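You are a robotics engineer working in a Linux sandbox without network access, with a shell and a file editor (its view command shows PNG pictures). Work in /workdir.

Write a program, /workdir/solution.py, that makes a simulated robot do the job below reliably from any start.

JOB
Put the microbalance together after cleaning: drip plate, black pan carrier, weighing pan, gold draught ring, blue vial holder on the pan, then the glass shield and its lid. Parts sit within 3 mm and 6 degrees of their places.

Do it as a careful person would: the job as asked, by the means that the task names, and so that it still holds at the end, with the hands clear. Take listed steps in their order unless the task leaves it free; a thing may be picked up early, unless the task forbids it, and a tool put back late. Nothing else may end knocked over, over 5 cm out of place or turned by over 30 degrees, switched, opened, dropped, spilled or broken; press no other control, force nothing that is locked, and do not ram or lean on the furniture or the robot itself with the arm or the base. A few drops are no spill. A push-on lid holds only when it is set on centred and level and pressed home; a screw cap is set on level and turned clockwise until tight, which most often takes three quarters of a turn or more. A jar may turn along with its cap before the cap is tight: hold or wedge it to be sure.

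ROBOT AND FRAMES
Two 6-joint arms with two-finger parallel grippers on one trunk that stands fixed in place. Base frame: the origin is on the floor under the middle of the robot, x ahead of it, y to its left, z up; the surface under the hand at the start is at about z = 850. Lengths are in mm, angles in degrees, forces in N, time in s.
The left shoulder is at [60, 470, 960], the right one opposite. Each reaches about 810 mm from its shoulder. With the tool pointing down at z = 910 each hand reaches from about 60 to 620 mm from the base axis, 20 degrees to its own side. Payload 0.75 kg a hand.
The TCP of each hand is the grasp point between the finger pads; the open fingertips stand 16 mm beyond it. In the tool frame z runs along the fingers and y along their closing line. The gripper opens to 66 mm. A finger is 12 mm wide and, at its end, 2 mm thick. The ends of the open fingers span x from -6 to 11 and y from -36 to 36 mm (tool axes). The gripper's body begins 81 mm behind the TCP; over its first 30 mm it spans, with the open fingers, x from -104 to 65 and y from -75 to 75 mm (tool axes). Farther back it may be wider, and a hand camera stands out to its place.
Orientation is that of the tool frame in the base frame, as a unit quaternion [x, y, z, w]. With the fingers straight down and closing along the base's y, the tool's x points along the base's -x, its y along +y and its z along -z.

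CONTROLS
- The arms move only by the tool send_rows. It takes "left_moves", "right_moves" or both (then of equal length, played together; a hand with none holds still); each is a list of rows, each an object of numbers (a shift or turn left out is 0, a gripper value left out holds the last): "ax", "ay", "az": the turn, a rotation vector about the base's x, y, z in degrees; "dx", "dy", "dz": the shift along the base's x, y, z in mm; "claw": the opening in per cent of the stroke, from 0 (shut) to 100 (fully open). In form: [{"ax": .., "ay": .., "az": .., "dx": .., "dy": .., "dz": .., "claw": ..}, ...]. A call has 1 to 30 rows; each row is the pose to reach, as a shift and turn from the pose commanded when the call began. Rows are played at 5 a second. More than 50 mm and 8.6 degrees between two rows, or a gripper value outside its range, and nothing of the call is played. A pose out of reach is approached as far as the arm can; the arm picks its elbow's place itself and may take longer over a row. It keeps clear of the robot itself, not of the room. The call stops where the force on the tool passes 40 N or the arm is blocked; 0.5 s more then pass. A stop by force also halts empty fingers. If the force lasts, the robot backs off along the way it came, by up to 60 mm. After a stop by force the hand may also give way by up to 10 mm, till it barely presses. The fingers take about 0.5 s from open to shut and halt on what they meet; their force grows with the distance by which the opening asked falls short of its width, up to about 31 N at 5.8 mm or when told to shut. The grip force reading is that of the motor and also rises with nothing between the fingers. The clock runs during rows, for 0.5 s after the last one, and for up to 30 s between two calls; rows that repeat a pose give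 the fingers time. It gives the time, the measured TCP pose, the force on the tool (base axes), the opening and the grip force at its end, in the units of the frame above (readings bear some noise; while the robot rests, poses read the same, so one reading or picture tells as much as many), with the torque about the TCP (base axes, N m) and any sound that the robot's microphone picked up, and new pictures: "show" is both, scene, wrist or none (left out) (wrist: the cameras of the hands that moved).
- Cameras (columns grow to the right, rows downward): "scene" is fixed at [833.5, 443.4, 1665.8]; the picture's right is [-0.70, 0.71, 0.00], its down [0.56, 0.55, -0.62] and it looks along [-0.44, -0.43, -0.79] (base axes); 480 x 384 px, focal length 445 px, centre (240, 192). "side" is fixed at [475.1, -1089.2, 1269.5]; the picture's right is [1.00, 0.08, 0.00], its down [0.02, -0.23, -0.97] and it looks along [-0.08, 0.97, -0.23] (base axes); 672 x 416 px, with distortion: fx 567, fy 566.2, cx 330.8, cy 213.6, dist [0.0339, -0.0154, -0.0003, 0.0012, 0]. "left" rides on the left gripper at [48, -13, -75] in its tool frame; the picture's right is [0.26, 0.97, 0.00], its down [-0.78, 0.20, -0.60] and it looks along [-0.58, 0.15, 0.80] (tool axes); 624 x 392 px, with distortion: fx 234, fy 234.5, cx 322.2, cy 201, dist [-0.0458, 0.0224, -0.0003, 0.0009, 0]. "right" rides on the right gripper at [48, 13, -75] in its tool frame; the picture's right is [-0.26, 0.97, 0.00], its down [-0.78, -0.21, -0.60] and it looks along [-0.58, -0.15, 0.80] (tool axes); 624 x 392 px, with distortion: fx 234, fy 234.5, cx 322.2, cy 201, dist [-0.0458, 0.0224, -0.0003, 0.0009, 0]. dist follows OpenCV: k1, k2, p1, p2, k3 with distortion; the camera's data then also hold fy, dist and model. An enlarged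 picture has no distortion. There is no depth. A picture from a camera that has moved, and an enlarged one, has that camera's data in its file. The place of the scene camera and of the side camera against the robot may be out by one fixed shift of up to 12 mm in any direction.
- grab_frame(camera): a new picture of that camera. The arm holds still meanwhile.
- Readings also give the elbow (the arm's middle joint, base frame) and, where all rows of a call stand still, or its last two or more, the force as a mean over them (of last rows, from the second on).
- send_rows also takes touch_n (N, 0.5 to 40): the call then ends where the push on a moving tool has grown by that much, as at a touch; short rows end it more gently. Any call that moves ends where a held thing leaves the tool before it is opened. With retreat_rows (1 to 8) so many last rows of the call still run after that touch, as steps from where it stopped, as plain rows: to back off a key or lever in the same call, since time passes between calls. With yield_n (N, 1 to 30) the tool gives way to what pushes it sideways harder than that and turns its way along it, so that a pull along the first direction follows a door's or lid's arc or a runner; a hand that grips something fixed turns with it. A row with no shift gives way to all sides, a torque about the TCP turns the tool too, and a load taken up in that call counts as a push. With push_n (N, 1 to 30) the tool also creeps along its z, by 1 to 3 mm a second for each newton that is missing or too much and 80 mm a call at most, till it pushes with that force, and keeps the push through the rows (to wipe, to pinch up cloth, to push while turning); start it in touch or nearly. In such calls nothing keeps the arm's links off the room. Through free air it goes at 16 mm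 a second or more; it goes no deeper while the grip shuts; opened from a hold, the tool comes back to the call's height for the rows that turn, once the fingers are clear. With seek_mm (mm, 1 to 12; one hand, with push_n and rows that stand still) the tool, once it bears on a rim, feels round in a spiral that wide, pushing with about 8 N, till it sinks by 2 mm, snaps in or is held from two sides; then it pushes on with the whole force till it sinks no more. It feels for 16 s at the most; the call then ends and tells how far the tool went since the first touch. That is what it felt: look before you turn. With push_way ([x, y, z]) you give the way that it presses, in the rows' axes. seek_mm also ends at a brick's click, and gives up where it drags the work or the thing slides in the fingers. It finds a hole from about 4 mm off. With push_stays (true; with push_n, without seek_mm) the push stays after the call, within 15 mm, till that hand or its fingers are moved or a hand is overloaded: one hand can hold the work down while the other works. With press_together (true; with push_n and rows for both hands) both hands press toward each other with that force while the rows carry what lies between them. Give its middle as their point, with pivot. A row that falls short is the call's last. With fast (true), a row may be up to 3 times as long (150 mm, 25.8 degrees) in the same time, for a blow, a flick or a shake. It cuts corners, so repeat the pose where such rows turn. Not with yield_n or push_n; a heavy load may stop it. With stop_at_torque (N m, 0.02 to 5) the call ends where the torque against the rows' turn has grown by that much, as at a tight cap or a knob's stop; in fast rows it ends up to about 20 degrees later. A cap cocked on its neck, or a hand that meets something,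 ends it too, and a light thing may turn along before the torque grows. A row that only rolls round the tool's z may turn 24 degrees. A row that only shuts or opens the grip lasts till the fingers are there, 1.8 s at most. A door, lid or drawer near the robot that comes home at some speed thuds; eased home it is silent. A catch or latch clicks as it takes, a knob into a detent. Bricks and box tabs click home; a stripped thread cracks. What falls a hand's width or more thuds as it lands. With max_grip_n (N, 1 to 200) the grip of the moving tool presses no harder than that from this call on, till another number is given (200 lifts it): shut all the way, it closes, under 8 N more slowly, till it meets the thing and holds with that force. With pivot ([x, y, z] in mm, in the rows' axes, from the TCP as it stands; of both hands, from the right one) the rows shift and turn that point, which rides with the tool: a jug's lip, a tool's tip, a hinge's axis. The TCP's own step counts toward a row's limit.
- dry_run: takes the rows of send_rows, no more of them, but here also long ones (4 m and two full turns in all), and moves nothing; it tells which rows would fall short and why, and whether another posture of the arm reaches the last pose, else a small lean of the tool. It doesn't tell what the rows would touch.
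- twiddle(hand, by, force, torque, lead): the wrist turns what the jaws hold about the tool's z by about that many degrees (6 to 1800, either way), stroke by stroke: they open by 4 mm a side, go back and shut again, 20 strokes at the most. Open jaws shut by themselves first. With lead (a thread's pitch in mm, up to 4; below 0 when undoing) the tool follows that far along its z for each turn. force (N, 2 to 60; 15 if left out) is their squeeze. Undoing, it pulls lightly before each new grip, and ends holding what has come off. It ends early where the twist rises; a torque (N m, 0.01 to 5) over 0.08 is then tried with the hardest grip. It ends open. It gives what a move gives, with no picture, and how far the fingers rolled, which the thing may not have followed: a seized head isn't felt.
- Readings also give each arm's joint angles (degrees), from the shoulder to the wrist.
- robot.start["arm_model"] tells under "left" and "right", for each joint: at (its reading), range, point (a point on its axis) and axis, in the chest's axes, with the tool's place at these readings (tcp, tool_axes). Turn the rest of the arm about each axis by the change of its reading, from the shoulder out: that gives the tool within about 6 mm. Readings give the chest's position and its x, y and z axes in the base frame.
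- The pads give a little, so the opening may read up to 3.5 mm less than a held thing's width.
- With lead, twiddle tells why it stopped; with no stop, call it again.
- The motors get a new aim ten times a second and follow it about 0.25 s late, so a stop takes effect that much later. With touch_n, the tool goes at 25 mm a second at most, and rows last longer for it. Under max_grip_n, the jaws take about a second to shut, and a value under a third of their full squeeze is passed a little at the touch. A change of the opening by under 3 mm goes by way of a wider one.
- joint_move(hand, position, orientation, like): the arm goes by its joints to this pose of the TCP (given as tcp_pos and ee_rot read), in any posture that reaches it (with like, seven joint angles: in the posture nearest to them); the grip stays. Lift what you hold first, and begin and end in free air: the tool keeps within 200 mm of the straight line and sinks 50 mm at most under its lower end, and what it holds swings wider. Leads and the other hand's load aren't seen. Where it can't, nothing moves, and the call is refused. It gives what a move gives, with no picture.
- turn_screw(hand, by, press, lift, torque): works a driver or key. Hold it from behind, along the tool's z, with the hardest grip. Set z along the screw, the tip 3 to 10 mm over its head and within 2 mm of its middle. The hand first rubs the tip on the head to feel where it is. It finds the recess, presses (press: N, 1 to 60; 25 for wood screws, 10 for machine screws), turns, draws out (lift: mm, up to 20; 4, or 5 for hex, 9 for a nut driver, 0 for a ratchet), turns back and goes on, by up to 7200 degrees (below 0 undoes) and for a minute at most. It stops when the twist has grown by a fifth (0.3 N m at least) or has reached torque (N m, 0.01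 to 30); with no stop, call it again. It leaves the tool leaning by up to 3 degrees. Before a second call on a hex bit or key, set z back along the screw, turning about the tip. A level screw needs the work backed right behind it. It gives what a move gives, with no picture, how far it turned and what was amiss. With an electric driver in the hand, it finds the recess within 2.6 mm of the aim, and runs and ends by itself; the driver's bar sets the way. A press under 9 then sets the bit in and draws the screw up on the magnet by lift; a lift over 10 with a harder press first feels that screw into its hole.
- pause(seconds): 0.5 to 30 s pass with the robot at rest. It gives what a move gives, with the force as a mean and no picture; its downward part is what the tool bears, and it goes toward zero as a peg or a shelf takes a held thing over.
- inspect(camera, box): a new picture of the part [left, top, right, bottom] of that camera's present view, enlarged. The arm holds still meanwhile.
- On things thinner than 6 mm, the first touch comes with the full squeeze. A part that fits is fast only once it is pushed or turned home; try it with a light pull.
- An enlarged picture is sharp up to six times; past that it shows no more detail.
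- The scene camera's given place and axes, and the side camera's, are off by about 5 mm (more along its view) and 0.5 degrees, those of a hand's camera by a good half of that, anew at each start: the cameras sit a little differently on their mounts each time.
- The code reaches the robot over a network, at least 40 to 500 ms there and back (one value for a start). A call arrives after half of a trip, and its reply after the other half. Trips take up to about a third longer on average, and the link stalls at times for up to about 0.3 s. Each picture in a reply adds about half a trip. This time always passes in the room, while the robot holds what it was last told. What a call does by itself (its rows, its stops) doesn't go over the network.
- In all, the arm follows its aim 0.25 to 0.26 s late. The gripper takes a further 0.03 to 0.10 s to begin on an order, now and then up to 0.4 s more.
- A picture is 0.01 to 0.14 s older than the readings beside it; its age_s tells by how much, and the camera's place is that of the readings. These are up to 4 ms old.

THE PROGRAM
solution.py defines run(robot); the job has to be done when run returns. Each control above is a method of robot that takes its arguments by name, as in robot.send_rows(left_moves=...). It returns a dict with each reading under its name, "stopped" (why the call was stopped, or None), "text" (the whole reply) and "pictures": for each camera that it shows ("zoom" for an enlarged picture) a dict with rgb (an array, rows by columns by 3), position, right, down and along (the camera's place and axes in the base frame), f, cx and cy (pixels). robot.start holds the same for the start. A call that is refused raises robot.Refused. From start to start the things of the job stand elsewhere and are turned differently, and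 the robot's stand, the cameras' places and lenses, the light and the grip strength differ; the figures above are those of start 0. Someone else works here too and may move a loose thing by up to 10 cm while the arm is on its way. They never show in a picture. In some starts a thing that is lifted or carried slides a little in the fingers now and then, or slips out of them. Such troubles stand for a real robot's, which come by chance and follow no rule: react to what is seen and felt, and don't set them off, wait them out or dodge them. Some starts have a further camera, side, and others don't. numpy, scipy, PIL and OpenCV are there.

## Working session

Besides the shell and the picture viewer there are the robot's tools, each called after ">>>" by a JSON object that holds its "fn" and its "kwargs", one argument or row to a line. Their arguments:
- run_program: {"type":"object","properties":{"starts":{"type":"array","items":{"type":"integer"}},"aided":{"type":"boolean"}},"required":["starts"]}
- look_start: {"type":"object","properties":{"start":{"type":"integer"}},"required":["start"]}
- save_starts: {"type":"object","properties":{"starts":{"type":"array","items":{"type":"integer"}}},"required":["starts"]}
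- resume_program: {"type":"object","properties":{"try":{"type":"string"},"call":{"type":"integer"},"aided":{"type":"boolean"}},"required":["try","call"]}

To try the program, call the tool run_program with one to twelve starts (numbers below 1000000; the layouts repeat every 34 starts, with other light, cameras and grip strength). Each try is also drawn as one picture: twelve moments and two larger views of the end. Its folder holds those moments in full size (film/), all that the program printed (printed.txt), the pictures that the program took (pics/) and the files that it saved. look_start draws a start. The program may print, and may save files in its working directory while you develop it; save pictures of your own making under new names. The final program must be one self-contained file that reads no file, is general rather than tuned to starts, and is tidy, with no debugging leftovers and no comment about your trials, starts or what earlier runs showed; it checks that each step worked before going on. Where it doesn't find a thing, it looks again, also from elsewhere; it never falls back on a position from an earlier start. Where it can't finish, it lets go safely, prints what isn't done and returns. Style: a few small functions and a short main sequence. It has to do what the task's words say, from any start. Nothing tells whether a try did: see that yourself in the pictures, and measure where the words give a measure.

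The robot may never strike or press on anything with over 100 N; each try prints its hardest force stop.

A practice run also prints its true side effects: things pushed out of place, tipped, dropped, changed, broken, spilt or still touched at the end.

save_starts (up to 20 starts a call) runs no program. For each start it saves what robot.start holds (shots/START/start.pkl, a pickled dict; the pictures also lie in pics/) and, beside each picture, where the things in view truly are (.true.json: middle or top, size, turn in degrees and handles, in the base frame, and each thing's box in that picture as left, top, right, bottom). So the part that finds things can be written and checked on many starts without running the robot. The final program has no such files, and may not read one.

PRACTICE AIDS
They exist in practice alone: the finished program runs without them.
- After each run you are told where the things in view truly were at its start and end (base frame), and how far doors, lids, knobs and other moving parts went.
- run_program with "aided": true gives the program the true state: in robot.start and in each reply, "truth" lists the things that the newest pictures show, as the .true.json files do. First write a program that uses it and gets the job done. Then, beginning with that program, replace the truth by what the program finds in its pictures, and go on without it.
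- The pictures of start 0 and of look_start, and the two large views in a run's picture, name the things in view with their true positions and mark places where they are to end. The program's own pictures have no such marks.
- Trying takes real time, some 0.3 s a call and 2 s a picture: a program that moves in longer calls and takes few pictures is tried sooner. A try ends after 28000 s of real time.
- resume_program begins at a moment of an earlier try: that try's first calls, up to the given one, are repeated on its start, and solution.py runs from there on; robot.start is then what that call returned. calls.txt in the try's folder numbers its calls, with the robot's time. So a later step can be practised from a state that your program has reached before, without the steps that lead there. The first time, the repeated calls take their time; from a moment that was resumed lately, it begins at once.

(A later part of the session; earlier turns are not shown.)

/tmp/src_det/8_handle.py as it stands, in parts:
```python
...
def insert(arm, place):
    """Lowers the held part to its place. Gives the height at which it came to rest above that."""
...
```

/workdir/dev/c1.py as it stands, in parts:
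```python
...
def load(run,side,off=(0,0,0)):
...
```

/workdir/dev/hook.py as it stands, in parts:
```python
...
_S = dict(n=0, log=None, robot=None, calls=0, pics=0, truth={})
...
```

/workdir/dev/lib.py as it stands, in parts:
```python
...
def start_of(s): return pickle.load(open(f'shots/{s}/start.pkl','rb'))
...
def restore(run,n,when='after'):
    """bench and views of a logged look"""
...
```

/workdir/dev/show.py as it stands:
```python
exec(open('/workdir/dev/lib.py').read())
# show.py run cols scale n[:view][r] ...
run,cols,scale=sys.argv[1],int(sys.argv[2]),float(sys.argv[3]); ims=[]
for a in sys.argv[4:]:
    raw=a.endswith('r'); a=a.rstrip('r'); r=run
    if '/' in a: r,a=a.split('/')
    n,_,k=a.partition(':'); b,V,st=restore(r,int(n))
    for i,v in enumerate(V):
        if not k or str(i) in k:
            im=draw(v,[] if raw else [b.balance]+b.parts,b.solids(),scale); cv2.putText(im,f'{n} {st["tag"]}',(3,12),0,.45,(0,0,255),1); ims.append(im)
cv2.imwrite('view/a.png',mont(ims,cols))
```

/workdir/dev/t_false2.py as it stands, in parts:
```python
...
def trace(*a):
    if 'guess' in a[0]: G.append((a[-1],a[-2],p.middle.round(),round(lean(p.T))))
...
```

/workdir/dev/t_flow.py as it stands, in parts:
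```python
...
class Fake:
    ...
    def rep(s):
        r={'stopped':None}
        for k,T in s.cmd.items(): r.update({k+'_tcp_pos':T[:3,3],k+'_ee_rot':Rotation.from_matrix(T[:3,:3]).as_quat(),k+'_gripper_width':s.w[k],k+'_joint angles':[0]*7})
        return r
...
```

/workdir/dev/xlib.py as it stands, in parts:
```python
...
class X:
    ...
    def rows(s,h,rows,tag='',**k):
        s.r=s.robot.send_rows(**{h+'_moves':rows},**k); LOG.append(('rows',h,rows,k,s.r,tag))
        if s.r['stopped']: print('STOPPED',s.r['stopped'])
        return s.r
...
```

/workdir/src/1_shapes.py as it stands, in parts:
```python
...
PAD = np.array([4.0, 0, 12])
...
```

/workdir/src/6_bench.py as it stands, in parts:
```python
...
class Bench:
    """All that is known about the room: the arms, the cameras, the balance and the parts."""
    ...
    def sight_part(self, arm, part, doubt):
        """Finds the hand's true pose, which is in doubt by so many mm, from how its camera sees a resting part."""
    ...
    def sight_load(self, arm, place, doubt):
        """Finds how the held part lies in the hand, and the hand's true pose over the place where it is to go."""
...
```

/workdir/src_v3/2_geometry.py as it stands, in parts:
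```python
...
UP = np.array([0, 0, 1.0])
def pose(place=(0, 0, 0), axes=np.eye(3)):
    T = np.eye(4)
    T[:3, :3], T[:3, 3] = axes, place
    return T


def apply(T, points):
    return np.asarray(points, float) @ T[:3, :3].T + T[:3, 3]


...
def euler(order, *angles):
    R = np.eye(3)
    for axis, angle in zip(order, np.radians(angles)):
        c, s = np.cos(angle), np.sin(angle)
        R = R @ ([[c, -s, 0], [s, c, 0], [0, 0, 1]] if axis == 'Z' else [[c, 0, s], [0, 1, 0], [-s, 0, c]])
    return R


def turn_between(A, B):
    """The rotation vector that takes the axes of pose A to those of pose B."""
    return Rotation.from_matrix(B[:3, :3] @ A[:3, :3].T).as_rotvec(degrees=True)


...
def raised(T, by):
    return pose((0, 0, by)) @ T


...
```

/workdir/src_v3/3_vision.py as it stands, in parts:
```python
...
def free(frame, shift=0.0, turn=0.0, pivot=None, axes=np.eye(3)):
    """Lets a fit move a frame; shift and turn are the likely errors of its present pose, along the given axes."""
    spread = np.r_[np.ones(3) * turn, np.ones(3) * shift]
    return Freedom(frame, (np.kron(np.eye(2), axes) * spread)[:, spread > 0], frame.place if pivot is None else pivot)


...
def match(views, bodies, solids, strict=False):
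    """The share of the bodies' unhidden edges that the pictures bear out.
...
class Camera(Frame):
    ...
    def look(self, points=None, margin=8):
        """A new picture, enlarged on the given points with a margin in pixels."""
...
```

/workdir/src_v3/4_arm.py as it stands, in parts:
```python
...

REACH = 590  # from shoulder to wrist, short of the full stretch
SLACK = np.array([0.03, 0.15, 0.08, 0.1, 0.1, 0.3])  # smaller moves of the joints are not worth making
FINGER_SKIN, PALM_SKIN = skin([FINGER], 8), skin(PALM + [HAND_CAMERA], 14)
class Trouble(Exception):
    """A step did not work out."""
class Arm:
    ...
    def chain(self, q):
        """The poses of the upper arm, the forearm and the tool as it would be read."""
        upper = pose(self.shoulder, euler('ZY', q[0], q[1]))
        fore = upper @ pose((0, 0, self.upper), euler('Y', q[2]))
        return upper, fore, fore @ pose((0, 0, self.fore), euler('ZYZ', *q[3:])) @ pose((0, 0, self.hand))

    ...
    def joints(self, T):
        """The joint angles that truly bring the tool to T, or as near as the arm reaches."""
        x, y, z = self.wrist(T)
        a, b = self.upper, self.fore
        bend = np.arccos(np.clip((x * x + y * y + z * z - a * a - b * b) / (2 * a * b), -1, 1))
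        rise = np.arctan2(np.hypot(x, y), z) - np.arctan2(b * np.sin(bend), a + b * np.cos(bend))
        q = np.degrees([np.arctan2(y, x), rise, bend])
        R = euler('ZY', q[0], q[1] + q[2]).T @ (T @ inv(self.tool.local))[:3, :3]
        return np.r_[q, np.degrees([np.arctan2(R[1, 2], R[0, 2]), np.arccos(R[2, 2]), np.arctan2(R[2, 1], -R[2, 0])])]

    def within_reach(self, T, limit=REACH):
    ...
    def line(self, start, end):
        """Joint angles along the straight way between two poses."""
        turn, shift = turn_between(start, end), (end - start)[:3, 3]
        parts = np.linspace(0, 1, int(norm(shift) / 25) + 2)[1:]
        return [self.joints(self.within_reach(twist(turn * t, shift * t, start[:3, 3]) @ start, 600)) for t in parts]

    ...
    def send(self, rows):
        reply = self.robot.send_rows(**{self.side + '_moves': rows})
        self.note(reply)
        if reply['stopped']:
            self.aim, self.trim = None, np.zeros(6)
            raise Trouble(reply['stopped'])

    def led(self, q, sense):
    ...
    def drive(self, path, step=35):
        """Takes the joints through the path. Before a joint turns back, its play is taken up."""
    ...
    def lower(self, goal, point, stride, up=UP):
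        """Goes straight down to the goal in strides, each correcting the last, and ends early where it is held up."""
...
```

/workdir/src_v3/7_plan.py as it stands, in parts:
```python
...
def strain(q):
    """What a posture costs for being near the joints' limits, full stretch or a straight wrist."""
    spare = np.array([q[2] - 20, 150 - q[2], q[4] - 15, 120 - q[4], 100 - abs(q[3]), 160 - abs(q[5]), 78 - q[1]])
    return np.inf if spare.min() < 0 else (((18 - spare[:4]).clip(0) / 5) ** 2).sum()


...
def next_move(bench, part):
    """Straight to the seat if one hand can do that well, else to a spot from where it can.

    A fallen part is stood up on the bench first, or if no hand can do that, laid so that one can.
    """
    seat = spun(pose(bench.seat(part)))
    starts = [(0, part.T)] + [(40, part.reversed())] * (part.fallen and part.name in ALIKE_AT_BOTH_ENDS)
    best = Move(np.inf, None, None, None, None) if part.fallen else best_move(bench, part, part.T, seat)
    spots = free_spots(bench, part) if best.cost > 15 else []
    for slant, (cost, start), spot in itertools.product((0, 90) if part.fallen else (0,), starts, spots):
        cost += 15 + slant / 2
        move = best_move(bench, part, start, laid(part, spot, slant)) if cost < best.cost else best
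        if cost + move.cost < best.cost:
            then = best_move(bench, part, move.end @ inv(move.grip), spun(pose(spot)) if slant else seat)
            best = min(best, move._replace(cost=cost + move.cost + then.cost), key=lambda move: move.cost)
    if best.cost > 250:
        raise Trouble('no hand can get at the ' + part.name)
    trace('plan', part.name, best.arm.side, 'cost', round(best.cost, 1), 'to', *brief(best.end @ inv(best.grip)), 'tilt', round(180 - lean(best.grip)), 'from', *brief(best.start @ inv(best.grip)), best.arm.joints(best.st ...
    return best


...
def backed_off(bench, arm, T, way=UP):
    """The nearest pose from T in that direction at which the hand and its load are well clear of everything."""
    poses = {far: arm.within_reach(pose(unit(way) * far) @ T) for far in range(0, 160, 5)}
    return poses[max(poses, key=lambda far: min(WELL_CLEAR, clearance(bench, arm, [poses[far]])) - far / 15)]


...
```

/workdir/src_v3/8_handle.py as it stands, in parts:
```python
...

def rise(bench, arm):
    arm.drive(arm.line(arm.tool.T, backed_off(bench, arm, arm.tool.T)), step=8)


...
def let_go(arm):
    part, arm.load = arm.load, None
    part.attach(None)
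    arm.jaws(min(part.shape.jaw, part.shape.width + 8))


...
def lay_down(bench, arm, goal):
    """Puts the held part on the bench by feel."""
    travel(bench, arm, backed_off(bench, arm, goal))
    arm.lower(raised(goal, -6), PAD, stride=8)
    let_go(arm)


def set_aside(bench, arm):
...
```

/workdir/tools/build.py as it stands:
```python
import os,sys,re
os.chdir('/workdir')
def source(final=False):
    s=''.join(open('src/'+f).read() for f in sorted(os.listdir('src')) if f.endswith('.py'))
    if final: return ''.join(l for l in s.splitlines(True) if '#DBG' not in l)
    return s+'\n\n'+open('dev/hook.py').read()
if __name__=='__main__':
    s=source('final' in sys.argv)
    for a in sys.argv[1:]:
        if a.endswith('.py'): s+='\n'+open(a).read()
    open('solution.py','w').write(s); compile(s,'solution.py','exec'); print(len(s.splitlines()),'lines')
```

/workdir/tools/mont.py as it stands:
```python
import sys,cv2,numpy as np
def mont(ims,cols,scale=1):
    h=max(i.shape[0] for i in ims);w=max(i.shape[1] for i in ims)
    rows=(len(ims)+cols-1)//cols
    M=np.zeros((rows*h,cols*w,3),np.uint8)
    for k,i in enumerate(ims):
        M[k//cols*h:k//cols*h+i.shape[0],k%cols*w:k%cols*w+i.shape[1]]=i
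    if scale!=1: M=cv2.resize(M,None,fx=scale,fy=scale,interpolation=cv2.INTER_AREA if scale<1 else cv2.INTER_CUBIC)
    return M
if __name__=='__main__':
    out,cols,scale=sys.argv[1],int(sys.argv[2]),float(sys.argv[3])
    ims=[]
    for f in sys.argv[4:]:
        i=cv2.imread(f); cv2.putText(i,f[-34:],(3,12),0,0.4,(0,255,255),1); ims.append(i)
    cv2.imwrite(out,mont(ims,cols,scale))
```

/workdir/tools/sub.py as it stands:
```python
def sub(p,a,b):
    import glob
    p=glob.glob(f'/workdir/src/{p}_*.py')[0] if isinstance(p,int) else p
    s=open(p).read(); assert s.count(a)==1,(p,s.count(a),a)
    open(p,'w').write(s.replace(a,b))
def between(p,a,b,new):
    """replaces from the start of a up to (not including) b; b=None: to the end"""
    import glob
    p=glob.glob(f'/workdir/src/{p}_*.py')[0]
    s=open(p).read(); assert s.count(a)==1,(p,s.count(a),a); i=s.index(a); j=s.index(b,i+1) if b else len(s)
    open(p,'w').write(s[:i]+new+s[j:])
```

```bash
cd /workdir && grep -A22 "^\[331\] plan" runs/014_start0/trace.txt | cut -c1-220; grep -A8 "^\[347\] plan" runs/014_start3/trace.txt | cut -c1-260;  python dev/digest.py 014 17 21 26 | cut -c1-300 | grep "==\|TROUBLE\|FROM" | head -32; python dev/show.py 014_start3 3 0.9 49 51 53 55 014_start0/49 014_start0/50
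```

```text
[331] plan vial holder left cost 61.1 to [383. -46. 850.] 0 9 tilt 60 from [313.1 108.2 868. ] 103 -102 [-68.4  65.1  40.2  25.2 109.2  38.1] [ -69.2   47.7   79.6   90.9   35.1 -110.7]
[332] travel left 0 0 26
[333]       joints [ 0  1 -1 -1 -1 -1] [-1.08, 12.41, -4.45, -1.97, -5.81, -3.34]
[333]     left [  1.8 -29.2 -97.4]
[334]     guess [313.1 108.2 868. ] 103 -102 0.65
[334] look49 sight_part holder:0.65 bias [12.4 -1.4  5.6] [ 2.8  1.6 -0.5]
[334]   shift [   4.4  -38.2 -111.1] 1.2
[335]       joints [-1  1 -1  0 -1 -1] [-1.28, 15.26, -7.81, -1.9, -6.35, -5.43]
[335]     left [   3.6  -37.6 -111.1]
[336]     guess [313.2 108.1 868. ] 103 -102 0.7
[336] look50 sight_part holder:0.70 bias [12.9 -1.9  5.6] [ 3.5  1.6 -1.2]
[336]   shift [   5.   -35.7 -114.3] 1.5
[337]       joints [-1  1 -1  0 -1 -1] [-1.25, 14.88, -6.52, -2.05, -8.38, -5.68]
[337]     left [   6.3  -39.9 -115.8]
[337]   shift [   6.3  -39.9 -115.8] 1.8
[338]       joints [-1  1 -1 -1 -1 -1] [-1.27, 15.53, -6.83, -1.94, -8.4, -5.82]
[338]     left [   6.8  -41.  -119.6]
[338]   shift [   6.8  -41.  -119.6] 1.7
[339]       joints [-1  1 -1  0 -1 -1] [-1.24, 16.08, -7.08, -2.09, -8.38, -6.15]
[339]     left [   6.9  -41.8 -123.1]
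[339]   shift [   6.9  -41.8 -123.1] 1.5
[340]       joints [-1  1 -1  0 -1 -1] [-1.24, 16.68, -7.48, -2.2, -8.54, -6.37]
[340]     left [   7.5  -43.6 -126.7]
[347] plan vial holder left cost 44.0 to [341.   4. 850.] 0 9 tilt 60 from [242.3  36.6 867.3] 101 -138 [-84.9  55.3  56.8  33.   92.3  51.1] [ -74.    40.1   95.3   97.9   40.2 -123.3]
[348] travel left 0 0 26
[350]       joints [ 0  1  1 -1 -1 -1] [-0.32, -0.34, 0.19, 0.1, -0.02, -0.18]
[350]     left [-2.3 -0.5  2.3]
[351]     guess [242.3  36.6 867.3] 101 -138 0.09
[351]     guess [242.3  22.6 867.3] 101 -138 0.21
[351] look49 sight_part holder:0.02 bias [ 1.6 11.6  1.3] [ 2.5  1.1 -2.8]
[351] TROUBLE the vial holder is not where it was
[351] travel left 0 0 26
== 014_start17
[206] carrier R30 RELAY FROM58 c19 P27.67x2 s1 P28.72 s4 G36.7 L29.75(-132.8,-143.4,29 l2 t30) s5 L30.79(-136.7,-131.6,8 l1 t30) s2 L31.77(-135.5,-131.8,0 l0 t30)
[340] ring L40 RELAY FROM90 c32 P47.68 s1 P48.69 s7 G61.6 L49.55x15(-211.4,25.4,33 l3 t40 ERR18.3) s6 L50.54x16(-203.5,32.3,8 l0 t40 ERR18.5) s2 L51.53x16(-203.6,32.9,-1 l1 t40 ERR20.3)
[435] holder R70 LAY FROM104 c85 P60.67 s1 P61.66 s5 G17.7 s4 <<453 MOVED vial holder [334.0, 59.0, 875.0] [334.0, 58.0, 868.0] 88>> s2 <<456 MOVED vial holder [335.0, 61.0, 868.0] [332.0, 56.0, 864.0] 104>> <<466 found vial holder True [333.5 65.7 868. ] 104 -119 TRUE [[332.0, 56.0, 864.0], 104]>>
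[466] holder R70 LAY FROM104 c83 P63.69 s1 P64.65 s4 G17.7 s4 <<482 MOVED vial holder [335.0, 59.0, 874.0] [338.0, 60.0, 869.0] 89>> s2 <<485 MOVED vial holder [338.0, 61.0, 868.0] [335.0, 55.0, 864.0] 104>> <<495 found vial holder True [336.8 65.3 868. ] 104 -120 TRUE [[335.0, 55.0, 864.0], 104]>>
[495] holder R70 LAY FROM104 c83 P66.70 s1 P67.64 s5 G17.7 s5 <<514 MOVED vial holder [334.0, 57.0, 869.0] [336.0, 61.0, 868.0] 89>> s1 <<516 MOVED vial holder [336.0, 61.0, 868.0] [333.0, 56.0, 864.0] 104>> <<526 found vial holder True [335.5 65.7 868.1] 104 -120 TRUE [[333.0, 56.0, 864.0], 104]>>
[526] holder R70 LAY FROM104 c83 P69.68 s1 P70.65 s6 G17.7 s4 <<544 MOVED vial holder [337.0, 58.0, 874.0] [337.0, 59.0, 869.0] 88>> s2 <<547 MOVED vial holder [337.0, 61.0, 868.0] [334.0, 55.0, 864.0] 104>> <<557 found vial holder True [336.2 65.3 867.9] 103 -119 TRUE [[334.0, 55.0, 864.0], 104]>>
[557] holder R70 LAY FROM103 c83 P72.67 s1 P73.64 s5 G17.9 s5 <<575 MOVED vial holder [335.0, 56.0, 868.0] [337.0, 59.0, 868.0] 90>> s1 <<577 MOVED vial holder [337.0, 59.0, 868.0] [333.0, 53.0, 864.0] 104>> <<587 found vial holder True [335.5 63.3 868. ] 104 -119 TRUE [[333.0, 53.0, 864.0], 104]>>
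[587] holder R70 LAY FROM104 c83 P75.69 s1 P76.65 s4 G17.7 s5 <<604 MOVED vial holder [335.0, 58.0, 870.0] [337.0, 61.0, 868.0] 89>> s2 <<607 MOVED vial holder [338.0, 61.0, 868.0] [332.0, 58.0, 864.0] 102>> <<617 found vial holder True [333.8 68.1 867.6] 102 -117 TRUE [[332.0, 58.0, 864.0], 102]>>
[617] holder L60 RELAY FROM102 c72 P78.56x2 s1 P79.58 s6 G18.2 L80.46x15(-243.5,-133.4,21 l3 t60 ERR21.5) s7 L81.48x16(-248.0,-134.3,20 l1 t60 ERR22.2) s12 <<658 TROUBLE the left hand does not come to its goal>> s3 <<674 found vial holder True [359.4 -73.2 850. ] 0 0 TRUE [[366.0, -66.0, 870.0], 0]>
== 014_start21
[77] ring R50 LAY c18 P9.26x4 <<81 TROUBLE setup the draught ring is not where it was>> <<91 SETUP DONE>>
[184] carrier L30 RELAY FROM60 c21 P26.52 s1 P27.59 s5 G36.5 L28.68(-249.7,-0.2,26 l1 t29 ERR9.4) s6 L29.68(-246.7,-0.6,8 l0 t28 ERR8.6) s2 L30.67(-245.9,-1.3,7 l1 t28 ERR8.1) <<214 BLOCKED [ 0.1 -0.3 7. ]>> s1 L31.67(-245.0,-2.1,8 l1 t28 ERR7.9) s2 L32.68(-245.0,-1.9,7 l2 t28 ERR7.6) <<223 BLOCKED 
[259] carrier L35 c3 P38.39x3 s1 P39.72 s3 G36.3 L40.30x15(-2.0,1.0,118 l1 t36 ERR14.1) <<273 TROUBLE the pan carrier cannot be made out in the hand>> s5 <<290 found pan carrier True [393.4 -2.3 850. ] 0 0 TRUE [[393.0, -8.0, 862.0], 0]>>
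[478] holder R60 RELAY FROM102 c71 P69.62x2 s1 P70.61 s6 G17.9 L71.23x15(-196.0,-93.3,23 l0 t60 ERR17.0) <<496 TROUBLE the vial holder cannot be made out in the hand>> s6 <<515 found vial holder True [382.5 21.1 850. ] 0 0 TRUE [[382.0, 16.0, 870.0], 0]>>
== 014_start26
[166] carrier R30 RELAY FROM59 c18 P21.13x2 <<170 TROUBLE the pan carrier is not where it was>>
[180] carrier L35 RELAY FROM59 c18 P23.70x2 s1 P24.76 s4 G36.4 L25.69(-223.3,-180.5,32 l2 t35) s3 L26.76(-226.4,-189.8,9 l0 t35) s3 L27.75(-225.6,-190.2,0 l1 t35)
[314] ring L45 RELAY FROM90 c28 P43.67 s1 P44.65 s7 G61.0 L45.74(-244.0,103.8,17 l3 t44 ERR1.4) s4 L46.75(-233.8,92.0,10 l1 t44) s3 L47.77(-233.5,91.8,0 l0 t44)
[410] holder R60 RELAY FROM104 c67 P56.14x3 <<414 TROUBLE the vial holder is not where it was>>
[424] holder R60 RELAY FROM104 c70 P58.16x2 <<428 TROUBLE the vial holder is not where it was>>
[438] holder L70 LAY FROM104 c72 P60.69 s1 P61.66 s6 G17.6 s4 <<457 MOVED vial holder [286.0, -65.0, 872.0] [286.0, -67.0, 868.0] 88>> s1 <<459 MOVED vial holder [287.0, -67.0, 868.0] [283.0, -61.0, 864.0] 104>> <<469 found vial holder True [296.9 -69.8 868.6] 103 119 TRUE [[283.0, -61.0, 864.0], 10
[469] holder R60 RELAY FROM103 c71 P63.09x3 <<473 TROUBLE the vial holder is not where it was>>
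[483] holder L70 LAY FROM103 c72 P65.71 s1 P66.66 s4 G17.6 s4 <<500 MOVED vial holder [284.0, -62.0, 872.0] [285.0, -63.0, 868.0] 90>> s2 <<503 MOVED vial holder [286.0, -65.0, 868.0] [280.0, -60.0, 864.0] 102>> <<513 found vial holder True [292.7 -69.1 868.1] 101 116 TRUE [[280.0, -60.0, 864.0], 10
[513] holder R60 RELAY FROM101 c71 P68.10 <<517 TROUBLE the vial holder is not where it was>>
[527] holder L70 LAY FROM101 c71 P70.70 s1 P71.67 s4 G18.4 s4 <<544 MOVED vial holder [286.0, -63.0, 873.0] [287.0, -66.0, 868.0] 89>> s2 <<547 MOVED vial holder [287.0, -66.0, 867.0] [283.0, -63.0, 864.0] 102>> <<557 found vial holder True [296.6 -72.1 868.1] 102 118 TRUE [[283.0, -63.0, 864.0], 10
[557] holder L70 LAY FROM102 c71 P73.67 s1 P74.66 s5 G18.4 s5 <<576 MOVED vial holder [287.0, -64.0, 872.0] [286.0, -65.0, 867.0] 93>> s4 <<591 found vial holder True [300.7 -72. 868.5] 103 121 TRUE [[286.0, -64.0, 864.0], 104]>>
[591] holder L70 LAY FROM103 c72 P76.69 s1 P77.66 s4 G17.6 s4 <<608 MOVED vial holder [284.0, -61.0, 872.0] [286.0, -64.0, 868.0] 90>> s2 <<611 MOVED vial holder [286.0, -65.0, 868.0] [283.0, -60.0, 864.0] 104>> <<621 found vial holder True [296.8 -68.2 868.6] 104 119 TRUE [[283.0, -60.0, 864.0], 10
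[621] holder L70 LAY FROM104 c72 P79.70 s1 P80.66 s5 G17.6 s4 <<639 MOVED vial holder [285.0, -65.0, 872.0] [285.0, -65.0, 868.0] 90>> s2 <<642 MOVED vial holder [286.0, -65.0, 868.0] [282.0, -59.0, 864.0] 104>> <<652 found vial holder True [283.8 -73.9 862.6] 103 119 TRUE [[282.0, -59.0, 864.0], 10
[652] holder L70 LAY FROM103 c72 P82.16 <<656 TROUBLE the vial holder is not where it was>>
[666] holder L90 LAY FROM103 c81 P84.60x2 s1 P85.56 s5 G17.6 s5 <<686 MOVED vial holder [292.0, -70.0, 872.0] [295.0, -64.0, 864.0] 104>> <<696 found vial holder True [289.6 -72.2 867.9] 103 59 TRUE [[295.0, -64.0, 864.0], 104]>>
[696] holder L60 RELAY FROM103 c64 P87.25x2 <<699 TROUBLE the vial holder is not where it was>>
```

View /workdir/view/a.png

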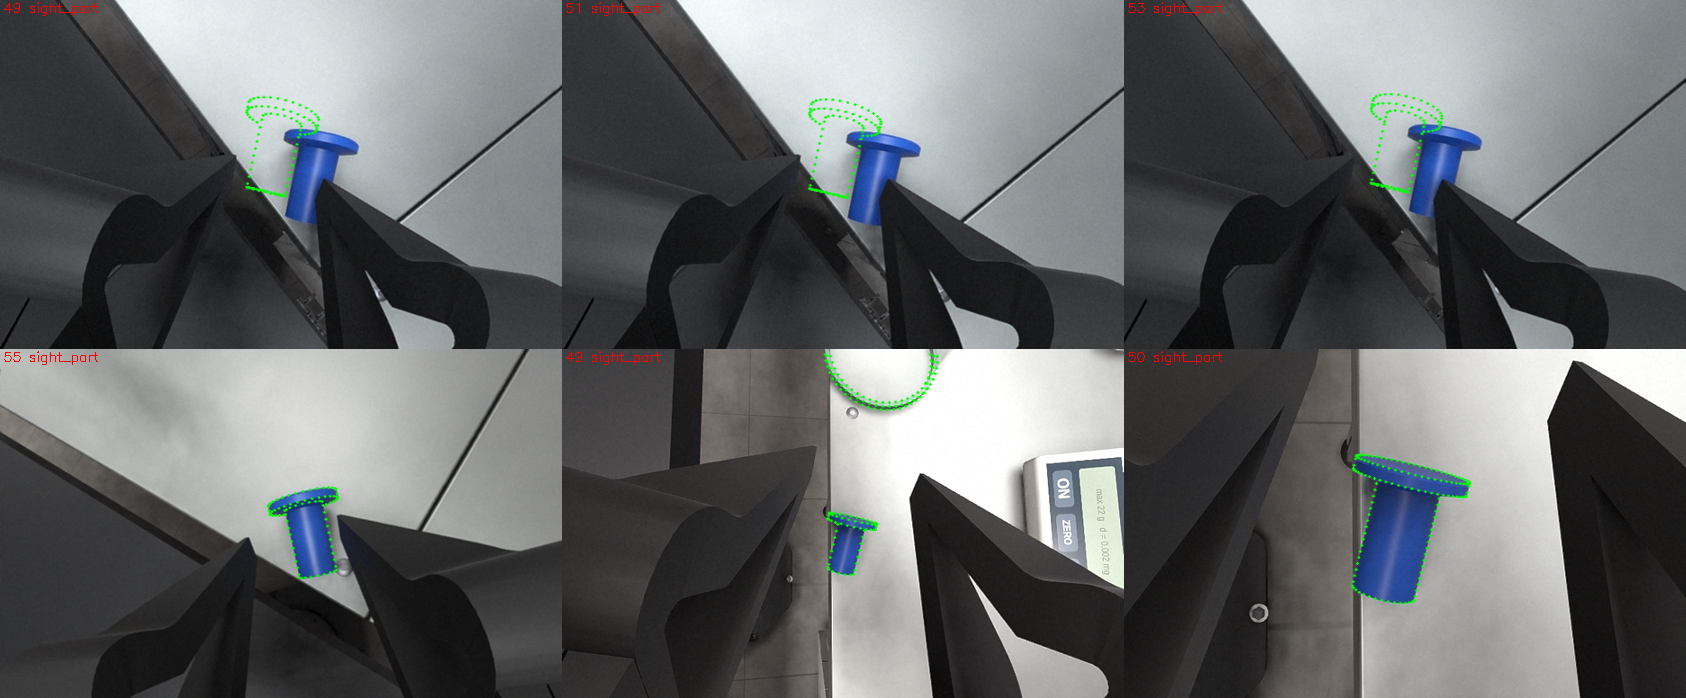

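```bash
cd /workdir && python - <<'E'
import pickle
for n,kw,r in pickle.load(open('/workdir/runs/014_start0/rows.pkl','rb')):
    if n in (333,335,340): print(n,len(kw.get('left_moves',[])),{k:v for k,v in r.items() if 'chest' not in k})
E
sed -n '333,335p' runs/014_start0/calls.txt | cut -c1-300
cat > dev/t_bias0.py <<'E'
exec(open('/workdir/dev/lib.py').read())
D=[]
for d in sorted(glob.glob('runs/01[1-4]_*')):
    for l in open(d+'/trace.txt'):
        m=re.match(r'\[\d+\] look(\d+) (sight_part|sight_load) \S+?:([\d.]+)(.*)',l) if (re:=__import__('re')) else 0
        if not m or float(m[3])<0.45: continue
        st=pickle.load(open(f'{d}/look{int(m[1]):03d}.pkl','rb')); a=st['before']['args']; side=a[0]; doubt=[x for x in a if isinstance(x,(int,float))][0]
        F=st['frames']; bal=F['balance'][0][:3,3]; tb=st['truth']['microbalance']['centre']
        D.append(dict(run=d[5:],n=int(m[1]),tag=m[2],side=side,doubt=doubt,read=F[side+'.read'][0],local=F[side+'.tool'][0],q=st['arms'][side][1],off=bal-[tb[0]+28,tb[1],850]))
pickle.dump(D,open('dev/bias2.pkl','wb')); print(len(D))
E
python dev/t_bias0.py
```

```text
333 30 {'stopped': None, 'time_s': 756.7, 'left_tcp_pos': [295.9, 81.9, 996.4], 'left_ee_rot': [0.737, 0.576, 0.282, -0.213], 'left_wrist_force': [-5.1, 18.4, -6.0], 'left_torque': [-0.62, -0.24, -0.37], 'left_gripper_width': 34.0, 'left_grip_force': 0.0, 'left_joint angles': [68.7, 44.9, 0.0, 42.1, -28.6, 124.8, -45.3], 'left_elbow': [151.9, 232.9, 1129.9], 'left hand out of reach, approached as far as the arm can': 'row 21 (row 21: joint 5 at its end (1 is at the shoulder); short by 10.0 mm and 2.0 degrees)', 'right_tcp_pos': [293.6, -471.6, 1069.4], 'right_ee_rot': [0.004, 1.0, -0.004, 0.003], 'right_wrist_force': [-0.5, -1.3, 0.1], 'right_torque': [-0.01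, -0.01, -0.03], 'right_gripper_width': 10.2, 'right_grip_force': 0.1, 'right_joint angles': [0.0, -24.0, 0.0, 111.9, -0.5, 91.7, 0.4], 'right_elbow': [-8.0, -470.1, 1257.9], "left joints allow a turn about the tool's z of": [130.0, -220.0]}
335 23 {'stopped': None, 'time_s': 758.9, 'left_tcp_pos': [296.6, 81.3, 996.4], 'left_ee_rot': [0.738, 0.575, 0.283, -0.211], 'left_wrist_force': [-2.5, 10.7, -6.1], 'left_torque': [-1.19, -0.45, -0.65], 'left_gripper_width': 34.0, 'left_grip_force': 0.0, 'left_joint angles': [68.7, 45.1, 0.0, 41.8, -28.8, 124.8, -45.4], 'left_elbow': [153.1, 233.2, 1130.1], 'left hand out of reach, approached as far as the arm can': 'row 1 (row 1: joint 5 at its end (1 is at the shoulder); short by 11.0 mm and 0.0 degrees)', 'right_tcp_pos': [293.6, -471.6, 1069.4], 'right_ee_rot': [0.004, 1.0, -0.004, 0.003], 'right_wrist_force': [0.2, 0.3, -0.4], 'right_torque': [-0.01, 0.01, -0.03], 'right_gripper_width': 10.2, 'right_grip_force': 0.0, 'right_joint angles': [0.0, -24.0, 0.0, 111.9, -0.5, 91.7, 0.4], 'right_elbow': [-8.0, -470.1, 1257.9], "left joints allow a turn about the tool's z of": [130.0, -220.0]}
340 29 {'stopped': None, 'time_s': 764.6, 'left_tcp_pos': [293.9, 89.3, 1008.6], 'left_ee_rot': [0.741, 0.569, 0.285, -0.214], 'left_wrist_force': [5.8, -13.1, 0.3], 'left_torque': [-0.9, -0.32, -0.52], 'left_gripper_width': 34.0, 'left_grip_force': 0.0, 'left_joint angles': [68.7, 42.5, 0.0, 44.4, -29.2, 124.9, -46.4], 'left_elbow': [149.9, 240.0, 1141.0], 'left hand out of reach, approached as far as the arm can': 'row 1 (row 1: joint 5 at its end (1 is at the shoulder); short by 14.0 mm and 0.0 degrees)', 'right_tcp_pos': [293.6, -471.6, 1069.4], 'right_ee_rot': [0.004, 1.0, -0.004, 0.003], 'right_wrist_force': [0.0, 0.1, 0.6], 'right_torque':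 [0.04, -0.01, -0.03], 'right_gripper_width': 10.2, 'right_grip_force': 0.0, 'right_joint angles': [0.0, -24.0, 0.0, 111.9, -0.5, 91.7, 0.4], 'right_elbow': [-8.0, -470.1, 1257.9], "left joints allow a turn about the tool's z of": [120.0, -220.0]}
333 756.7 s send_rows
334 757.3 s inspect
335 758.9 s send_rows
1497
```

```bash
cd /workdir && python - <<'E'
import pickle,glob,collections
K=collections.Counter()
for d in sorted(glob.glob('runs/01[2-4]_*')):
    seen=0
    for n,kw,r in pickle.load(open(d+'/rows.pkl','rb')):
        for k in r:
            K[k]+=1
            if ('reach' in k or 'short' in k) and seen<2: print(d[5:],n,k[:30],r[k]); seen+=1
print({k:v for k,v in K.items() if v<15000})
E
cat > dev/t_bias.py <<'E'
exec(open('/workdir/dev/lib.py').read())
D=pickle.load(open('dev/bias2.pkl','rb')); B={}
def ik(a,T):
    L=a.tool.local; a.tool.local=np.eye(4); q=a.joints(T); a.tool.local=L; return q
rows=[]
for run in sorted({d['run'] for d in D}):
    st=start_of(int(run.split('start')[1]))
    if 'b' not in B: B['b']=Bench(types.SimpleNamespace(start=st))
    for a in B['b'].arms:
        m=st['arm_model'][a.side]; a.shoulder=np.array(m['point'][1])+st['chest position']
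        S=[d for d in D if d['run']==run and d['side']==a.side]; prev=None
        for d in S:
            d['qr']=ik(a,d['read']); d['true']=d['read']@d['local']; d['dq']=ik(a,d['true'])-d['qr']
            if prev and d['doubt']==5:
                T0=d['read']@prev['local']; T1=a.chain(d['qr']+prev['dq'])[2]
                # offset carried in the frame before the tool's roll
                Rr=lambda q:pose(axes=euler('Z',q[5])); T2=d['read']@inv(Rr(d['qr']))@Rr(prev['qr'])@prev['local']@inv(Rr(prev['qr']))@Rr(d['qr'])
                e=lambda T:(norm(apply(T,PAD)-apply(d['true'],PAD)),norm(turn_between(T,d['true'])))
                rows.append((run[:3]=='014',*e(T0),*e(T1),*e(T2)))
            prev=d
        if run in sys.argv:
            for d in S:
                if d['doubt']==5: print(a.side,d['n'],d['tag'][6:],d['qr'].round(),d['dq'])
R=np.array(rows,float)
for k in (0,1):
    r=R[R[:,0]==k,1:]; print('topple' if k else 'normal',len(r))
    for p in (50,90,99,100): print(p,np.percentile(r,p,axis=0))
E
python dev/t_bias.py 014_start3
```

```text
014_start0 333 left hand out of reach, approa row 21 (row 21: joint 5 at its end (1 is at the shoulder); short by 10.0 mm and 2.0 degrees)
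014_start0 335 left hand out of reach, approa row 1 (row 1: joint 5 at its end (1 is at the shoulder); short by 11.0 mm and 0.0 degrees)
{'stopped': 7410, 'time_s': 7410, 'left_tcp_pos': 7410, 'left_ee_rot': 7410, 'left_wrist_force': 7410, 'left_mean force': 7045, 'left_torque': 7410, 'left_gripper_width': 7410, 'left_grip_force': 7410, 'left_joint angles': 7410, 'left_elbow': 7410, 'right_tcp_pos': 7410, 'right_ee_rot': 7410, 'right_wrist_force': 7410, 'right_mean force': 7045, 'right_torque': 7410, 'right_gripper_width': 7410, 'right_grip_force': 7410, 'right_joint angles': 7410, 'right_elbow': 7410, "left joints allow a turn about the tool's z of": 5120, 'chest position': 7410, 'chest axes': 7410, "right joints allow a turn about the tool's z of": 2290, 'stopped in row 8 (left hand)': 1, 'stopped in row 16 (right hand)': 1, 'stopped in row 9 (left hand)': 1, 'stopped in row 10 (left hand)': 1, 'left hand out of reach, approached as far as the arm can': 16, 'stopped in row 11 (left hand)': 1}
left 5 part [ -70.   27.   98.   66.   47. -100.] [ 2.7 -1.3  1.8 -2.6 -0.7  0.8]
left 15 part [-55.  54.  47.   3.  48.  -6.] [ 1.7 -0.2  0.  -2.   0.7 -2.3]
left 17 load [-41.  25.  82.   9.  44. -11.] [ 2.7 -0.1  0.1 -4.   0.3  1.2]
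left 22 part [-62.  22.  96.  -1.  41.  11.] [ 2.6 -1.3  1.8 -3.8 -0.3  2.5]
left 24 load [-35.  29.  69.   4.  62.  -4.] [ 2.6  0.2 -0.5 -3.9  1.   1.3]
left 29 part [-63.   9. 115.  21.  42. -45.] [ 3.5 -1.   1.  -4.5  0.2  3.8]
left 31 load [-36.  27.  73.   3.  58.  -4.] [ 2.8  0.2 -0.5 -4.6  1.   2.6]
left 42 part [-72.  45.  55.   2.  59.   4.] [ 2.4 -1.4  2.1 -4.2  0.2  2. ]
left 44 load [-36.  30.  65.   5.  65.  -4.] [ 2.6  0.2 -0.4 -3.9  0.9  1.1]
left 61 part [-61.  37.  69.   4.  53.  -1.] [ 2.6 -1.1  1.4 -4.5  0.3  2.3]
left 63 load [-36.  29.  66.   5.  65.  -5.] [ 2.8 -0.  -0.1 -4.5  0.5  3. ]
left 68 part [-15. -17. 121.  10.  57. -18.] [ 4.7  1.2 -0.7 -5.2 -0.2  5. ]
left 70 load [-29.  26.  60.   2.  73.   3.] [ 2.8  0.4 -0.7 -4.2  1.   1.3]
left 75 part [-10.  17. 101.   9.  43. -14.] [ 3.   1.2 -1.7 -5.2  1.2  4.3]
left 77 load [-36.  26.  61.   4.  72.  -4.] [ 2.6  0.4 -0.7 -3.7  1.1  0.1]
right 9 part [ 70.  33.  92. -77.  32. 103.] [ 0.2  1.1 -1.8 -0.6  0.2 -2. ]
right 36 part [  34.   22.  102.   59.   57. -106.] [ 0.6  0.8 -1.2 -0.7 -0.3 -1.5]
right 38 load [ 52.  54.  50.  24. 107.  41.] [ 0.5  1.6 -3.1 -1.   1.  -0.7]
right 55 part [ 84.  28.  97. -55.  35. -94.] [-1.   0.7 -2.7  4.8 -0.1 -7.5]
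right 57 load [  47.   35.   94.   87.   37. -111.] [ 0.3  0.8 -0.6  1.8 -0.1 -3.6]
normal 394
50 [4.  1.2 4.2 0.8 4.  0.7]
90 [10.1  3.3 10.6  2.2 11.9  1.9]
99 [14.4  5.  20.9  6.2 24.1  4.3]
100 [18.5  6.7 24.2  8.7 27.6  6. ]
topple 162
50 [5.3 1.3 4.7 1.1 5.1 0.8]
90 [13.6  3.7 13.3  3.5 15.6  2.9]
99 [21.6  5.4 39.1  8.  24.3  4. ]
100 [23.9  5.8 52.2 15.7 31.7  6. ]
```

```bash
cd /workdir && cat > /tmp/ed.py <<'E'
import sys; sys.path.insert(0,'/workdir/tools')
from sub import *
sub(4,'''REACH = 590  # from shoulder to wrist, short of the full stretch
''','''REACH, WRIST_BEND = 590, 121  # from shoulder to wrist, short of the full stretch; how far the wrist may pitch
''')
sub(4,'''        return np.r_[q, np.degrees([np.arctan2(R[1, 2], R[0, 2]), np.arccos(R[2, 2]), np.arctan2(R[2, 1], -R[2, 0])])]
''','''        roll, pitch, spin = np.degrees([np.arctan2(R[1, 2], R[0, 2]), np.arccos(R[2, 2]), np.arctan2(R[2, 1], -R[2, 0])])
        return np.r_[q, roll, min(pitch, WRIST_BEND), spin]
''')
sub(4,'''        if reply['stopped']:
            self.aim, self.trim = None, np.zeros(6)
            raise Trouble(reply['stopped'])
''','''        if reply['stopped'] or 'out of reach' in reply['text']:
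            self.aim, self.trim = None, np.zeros(6)
            raise Trouble(reply['stopped'] or 'the %s hand falls short of its goal' % self.side)
''')
sub(7,'120 - q[4], 100','WRIST_BEND - 2 - q[4], 100')
sub(7,'itertools.product((0, 90) if part.fallen else (0,), starts, spots):\n        cost += 15 + slant / 2',
      'itertools.product((0, *part.shape.slants[:part.fallen]), starts, spots):\n        cost += 60 if slant else 15')
sub(8,'''def rise(bench, arm):
    arm.drive(arm.line(arm.tool.T, backed_off(bench, arm, arm.tool.T)), step=8)''','''def rise(bench, arm, way=UP):
    arm.drive(arm.line(arm.tool.T, backed_off(bench, arm, arm.tool.T, way)), step=8)''')
sub(8,'''    arm.lower(raised(goal, -6), PAD, stride=8)
    let_go(arm)
''','''    arm.lower(raised(goal, -6), PAD, stride=8)
    let_go(arm)
    rise(bench, arm, -goal[:3, 2])
''')
E
python /tmp/ed.py; sed -i "s/r={'stopped':None}/r={'stopped':None,'text':''}/" dev/t_flow.py
cat > dev/t_look.py <<'E'
exec(open('/workdir/dev/lib.py').read())
cv2.setNumThreads(1)
# repeats logged sight_load / sight_part looks with other doubts: t_look.py d1,d2 run/n ...
import io
shown=lambda *a:None
for a in sys.argv[2:]:
    run,n=a.split('/'); out=a
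    for doubt in map(float,sys.argv[1].split(',')):
        b,V,st=restore(run,int(n),'before'); args=st['before']['args']
        arm=[x for x in b.arms if x.side==args[0]][0]; _S['log']=io.StringIO(); T0=arm.tool.T
        b.close_ups=lambda *a:(V,[free(c,turn=0.02) for c in b.cameras]); arm.camera.look=lambda *a:V[0]
        t=time.process_time(); err=''
        try:
            if st['tag']=='sight_load':
                b.sight_load(arm,args[-1],doubt); p=arm.load; tb=st['truth']['microbalance']['centre']
                err='err %.1f'%norm(p.middle-b.balance.place-st['truth'][p.name]['centre']+np.array([tb[0]+28,tb[1],850]))
            else: b.sight_part(arm,[p for p in b.parts if p.name==args[1]][0],doubt)
        except Trouble as e: err='FAIL'
        sc=[float(l.split()[-1]) for l in _S['log'].getvalue().splitlines()]
        out+=f' | d{doubt:g} {max(sc):.2f}x{len(sc)} moved {norm(arm.tool.place-T0[:3,3]):.0f} {err} {time.process_time()-t:.0f}s'
    print(out,flush=True)
E
(timeout 570 python dev/t_look.py 5,8,12 014_start3/{3,13,49,51,53} 014_start0/3 014_start21/9 014_start26/{21,56,58,63,68,82,87} 014_start21/{28,40} > /tmp/a.txt & timeout 570 python dev/t_look.py 8,12 014_start17/{49,80} 014_start21/71 > /tmp/b.txt; wait; cat /tmp/a.txt /tmp/b.txt)
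```

```text
014_start3/3 | d5 0.15x4 moved 0 FAIL 2s | d8 0.15x4 moved 0 FAIL 2s | d12 0.56x2 moved 21  1s
014_start3/13 | d5 0.25x2 moved 0 FAIL 0s | d8 0.25x2 moved 0 FAIL 1s | d12 0.42x3 moved 21  1s
014_start3/49 | d5 0.21x2 moved 0 FAIL 0s | d8 0.54x2 moved 25  0s | d12 0.54x2 moved 25  0s
014_start3/51 | d5 0.08x1 moved 0 FAIL 0s | d8 0.55x2 moved 25  0s | d12 0.55x2 moved 25  0s
014_start3/53 | d5 0.19x3 moved 0 FAIL 0s | d8 0.18x4 moved 0 FAIL 0s | d12 0.54x2 moved 25  0s
014_start0/3 | d5 0.11x4 moved 0 FAIL 1s | d8 0.19x4 moved 0 FAIL 1s | d12 0.27x4 moved 0 FAIL 1s
014_start21/9 | d5 0.26x4 moved 0 FAIL 1s | d8 0.26x4 moved 0 FAIL 1s | d12 0.30x4 moved 0 FAIL 1s
014_start26/21 | d5 0.13x2 moved 0 FAIL 0s | d8 0.15x4 moved 0 FAIL 1s | d12 0.57x1 moved 18  0s
014_start26/56 | d5 0.14x3 moved 0 FAIL 0s | d8 0.17x4 moved 0 FAIL 0s | d12 0.00x4 moved 0 FAIL 0s
014_start26/58 | d5 0.16x2 moved 0 FAIL 0s | d8 0.20x4 moved 0 FAIL 0s | d12 0.01x4 moved 0 FAIL 0s
014_start26/63 | d5 0.09x3 moved 0 FAIL 0s | d8 0.64x2 moved 13  0s | d12 0.05x4 moved 0 FAIL 0s
014_start26/68 | d5 0.10x1 moved 0 FAIL 0s | d8 0.17x4 moved 0 FAIL 0s | d12 0.62x1 moved 14  0s
014_start26/82 | d5 0.16x1 moved 0 FAIL 0s | d8 0.67x2 moved 16  0s | d12 0.67x2 moved 16  0s
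014_start26/87 | d5 0.25x2 moved 0 FAIL 0s | d8 0.14x4 moved 0 FAIL 0s | d12 0.12x4 moved 0 FAIL 0s
014_start21/28 | d5 0.68x1 moved 7 err 9.5 1s | d8 0.74x1 moved 14 err 1.0 1s | d12 0.74x1 moved 14 err 1.0 1s
014_start21/40 | d5 0.30x15 moved 0 FAIL 75s | d8 0.62x1 moved 16 err 0.6 4s | d12 0.62x1 moved 16 err 0.6 3s
014_start17/49 | d8 0.55x15 moved 12 err 21.6 29s | d12 0.80x1 moved 29 err 0.9 2s
014_start17/80 | d8 0.46x15 moved 6 err 31.5 11s | d12 0.51x15 moved 22 err 10.0 12s
014_start21/71 | d8 0.55x15 moved 21 err 1.4 27s | d12 0.56x15 moved 24 err 4.8 25s
```

```bash
cd /workdir && python dev/show.py 014_start26 3 0.8 56 58 63 87 014_start0/3 014_start21/9
```

```text
(no output)
```

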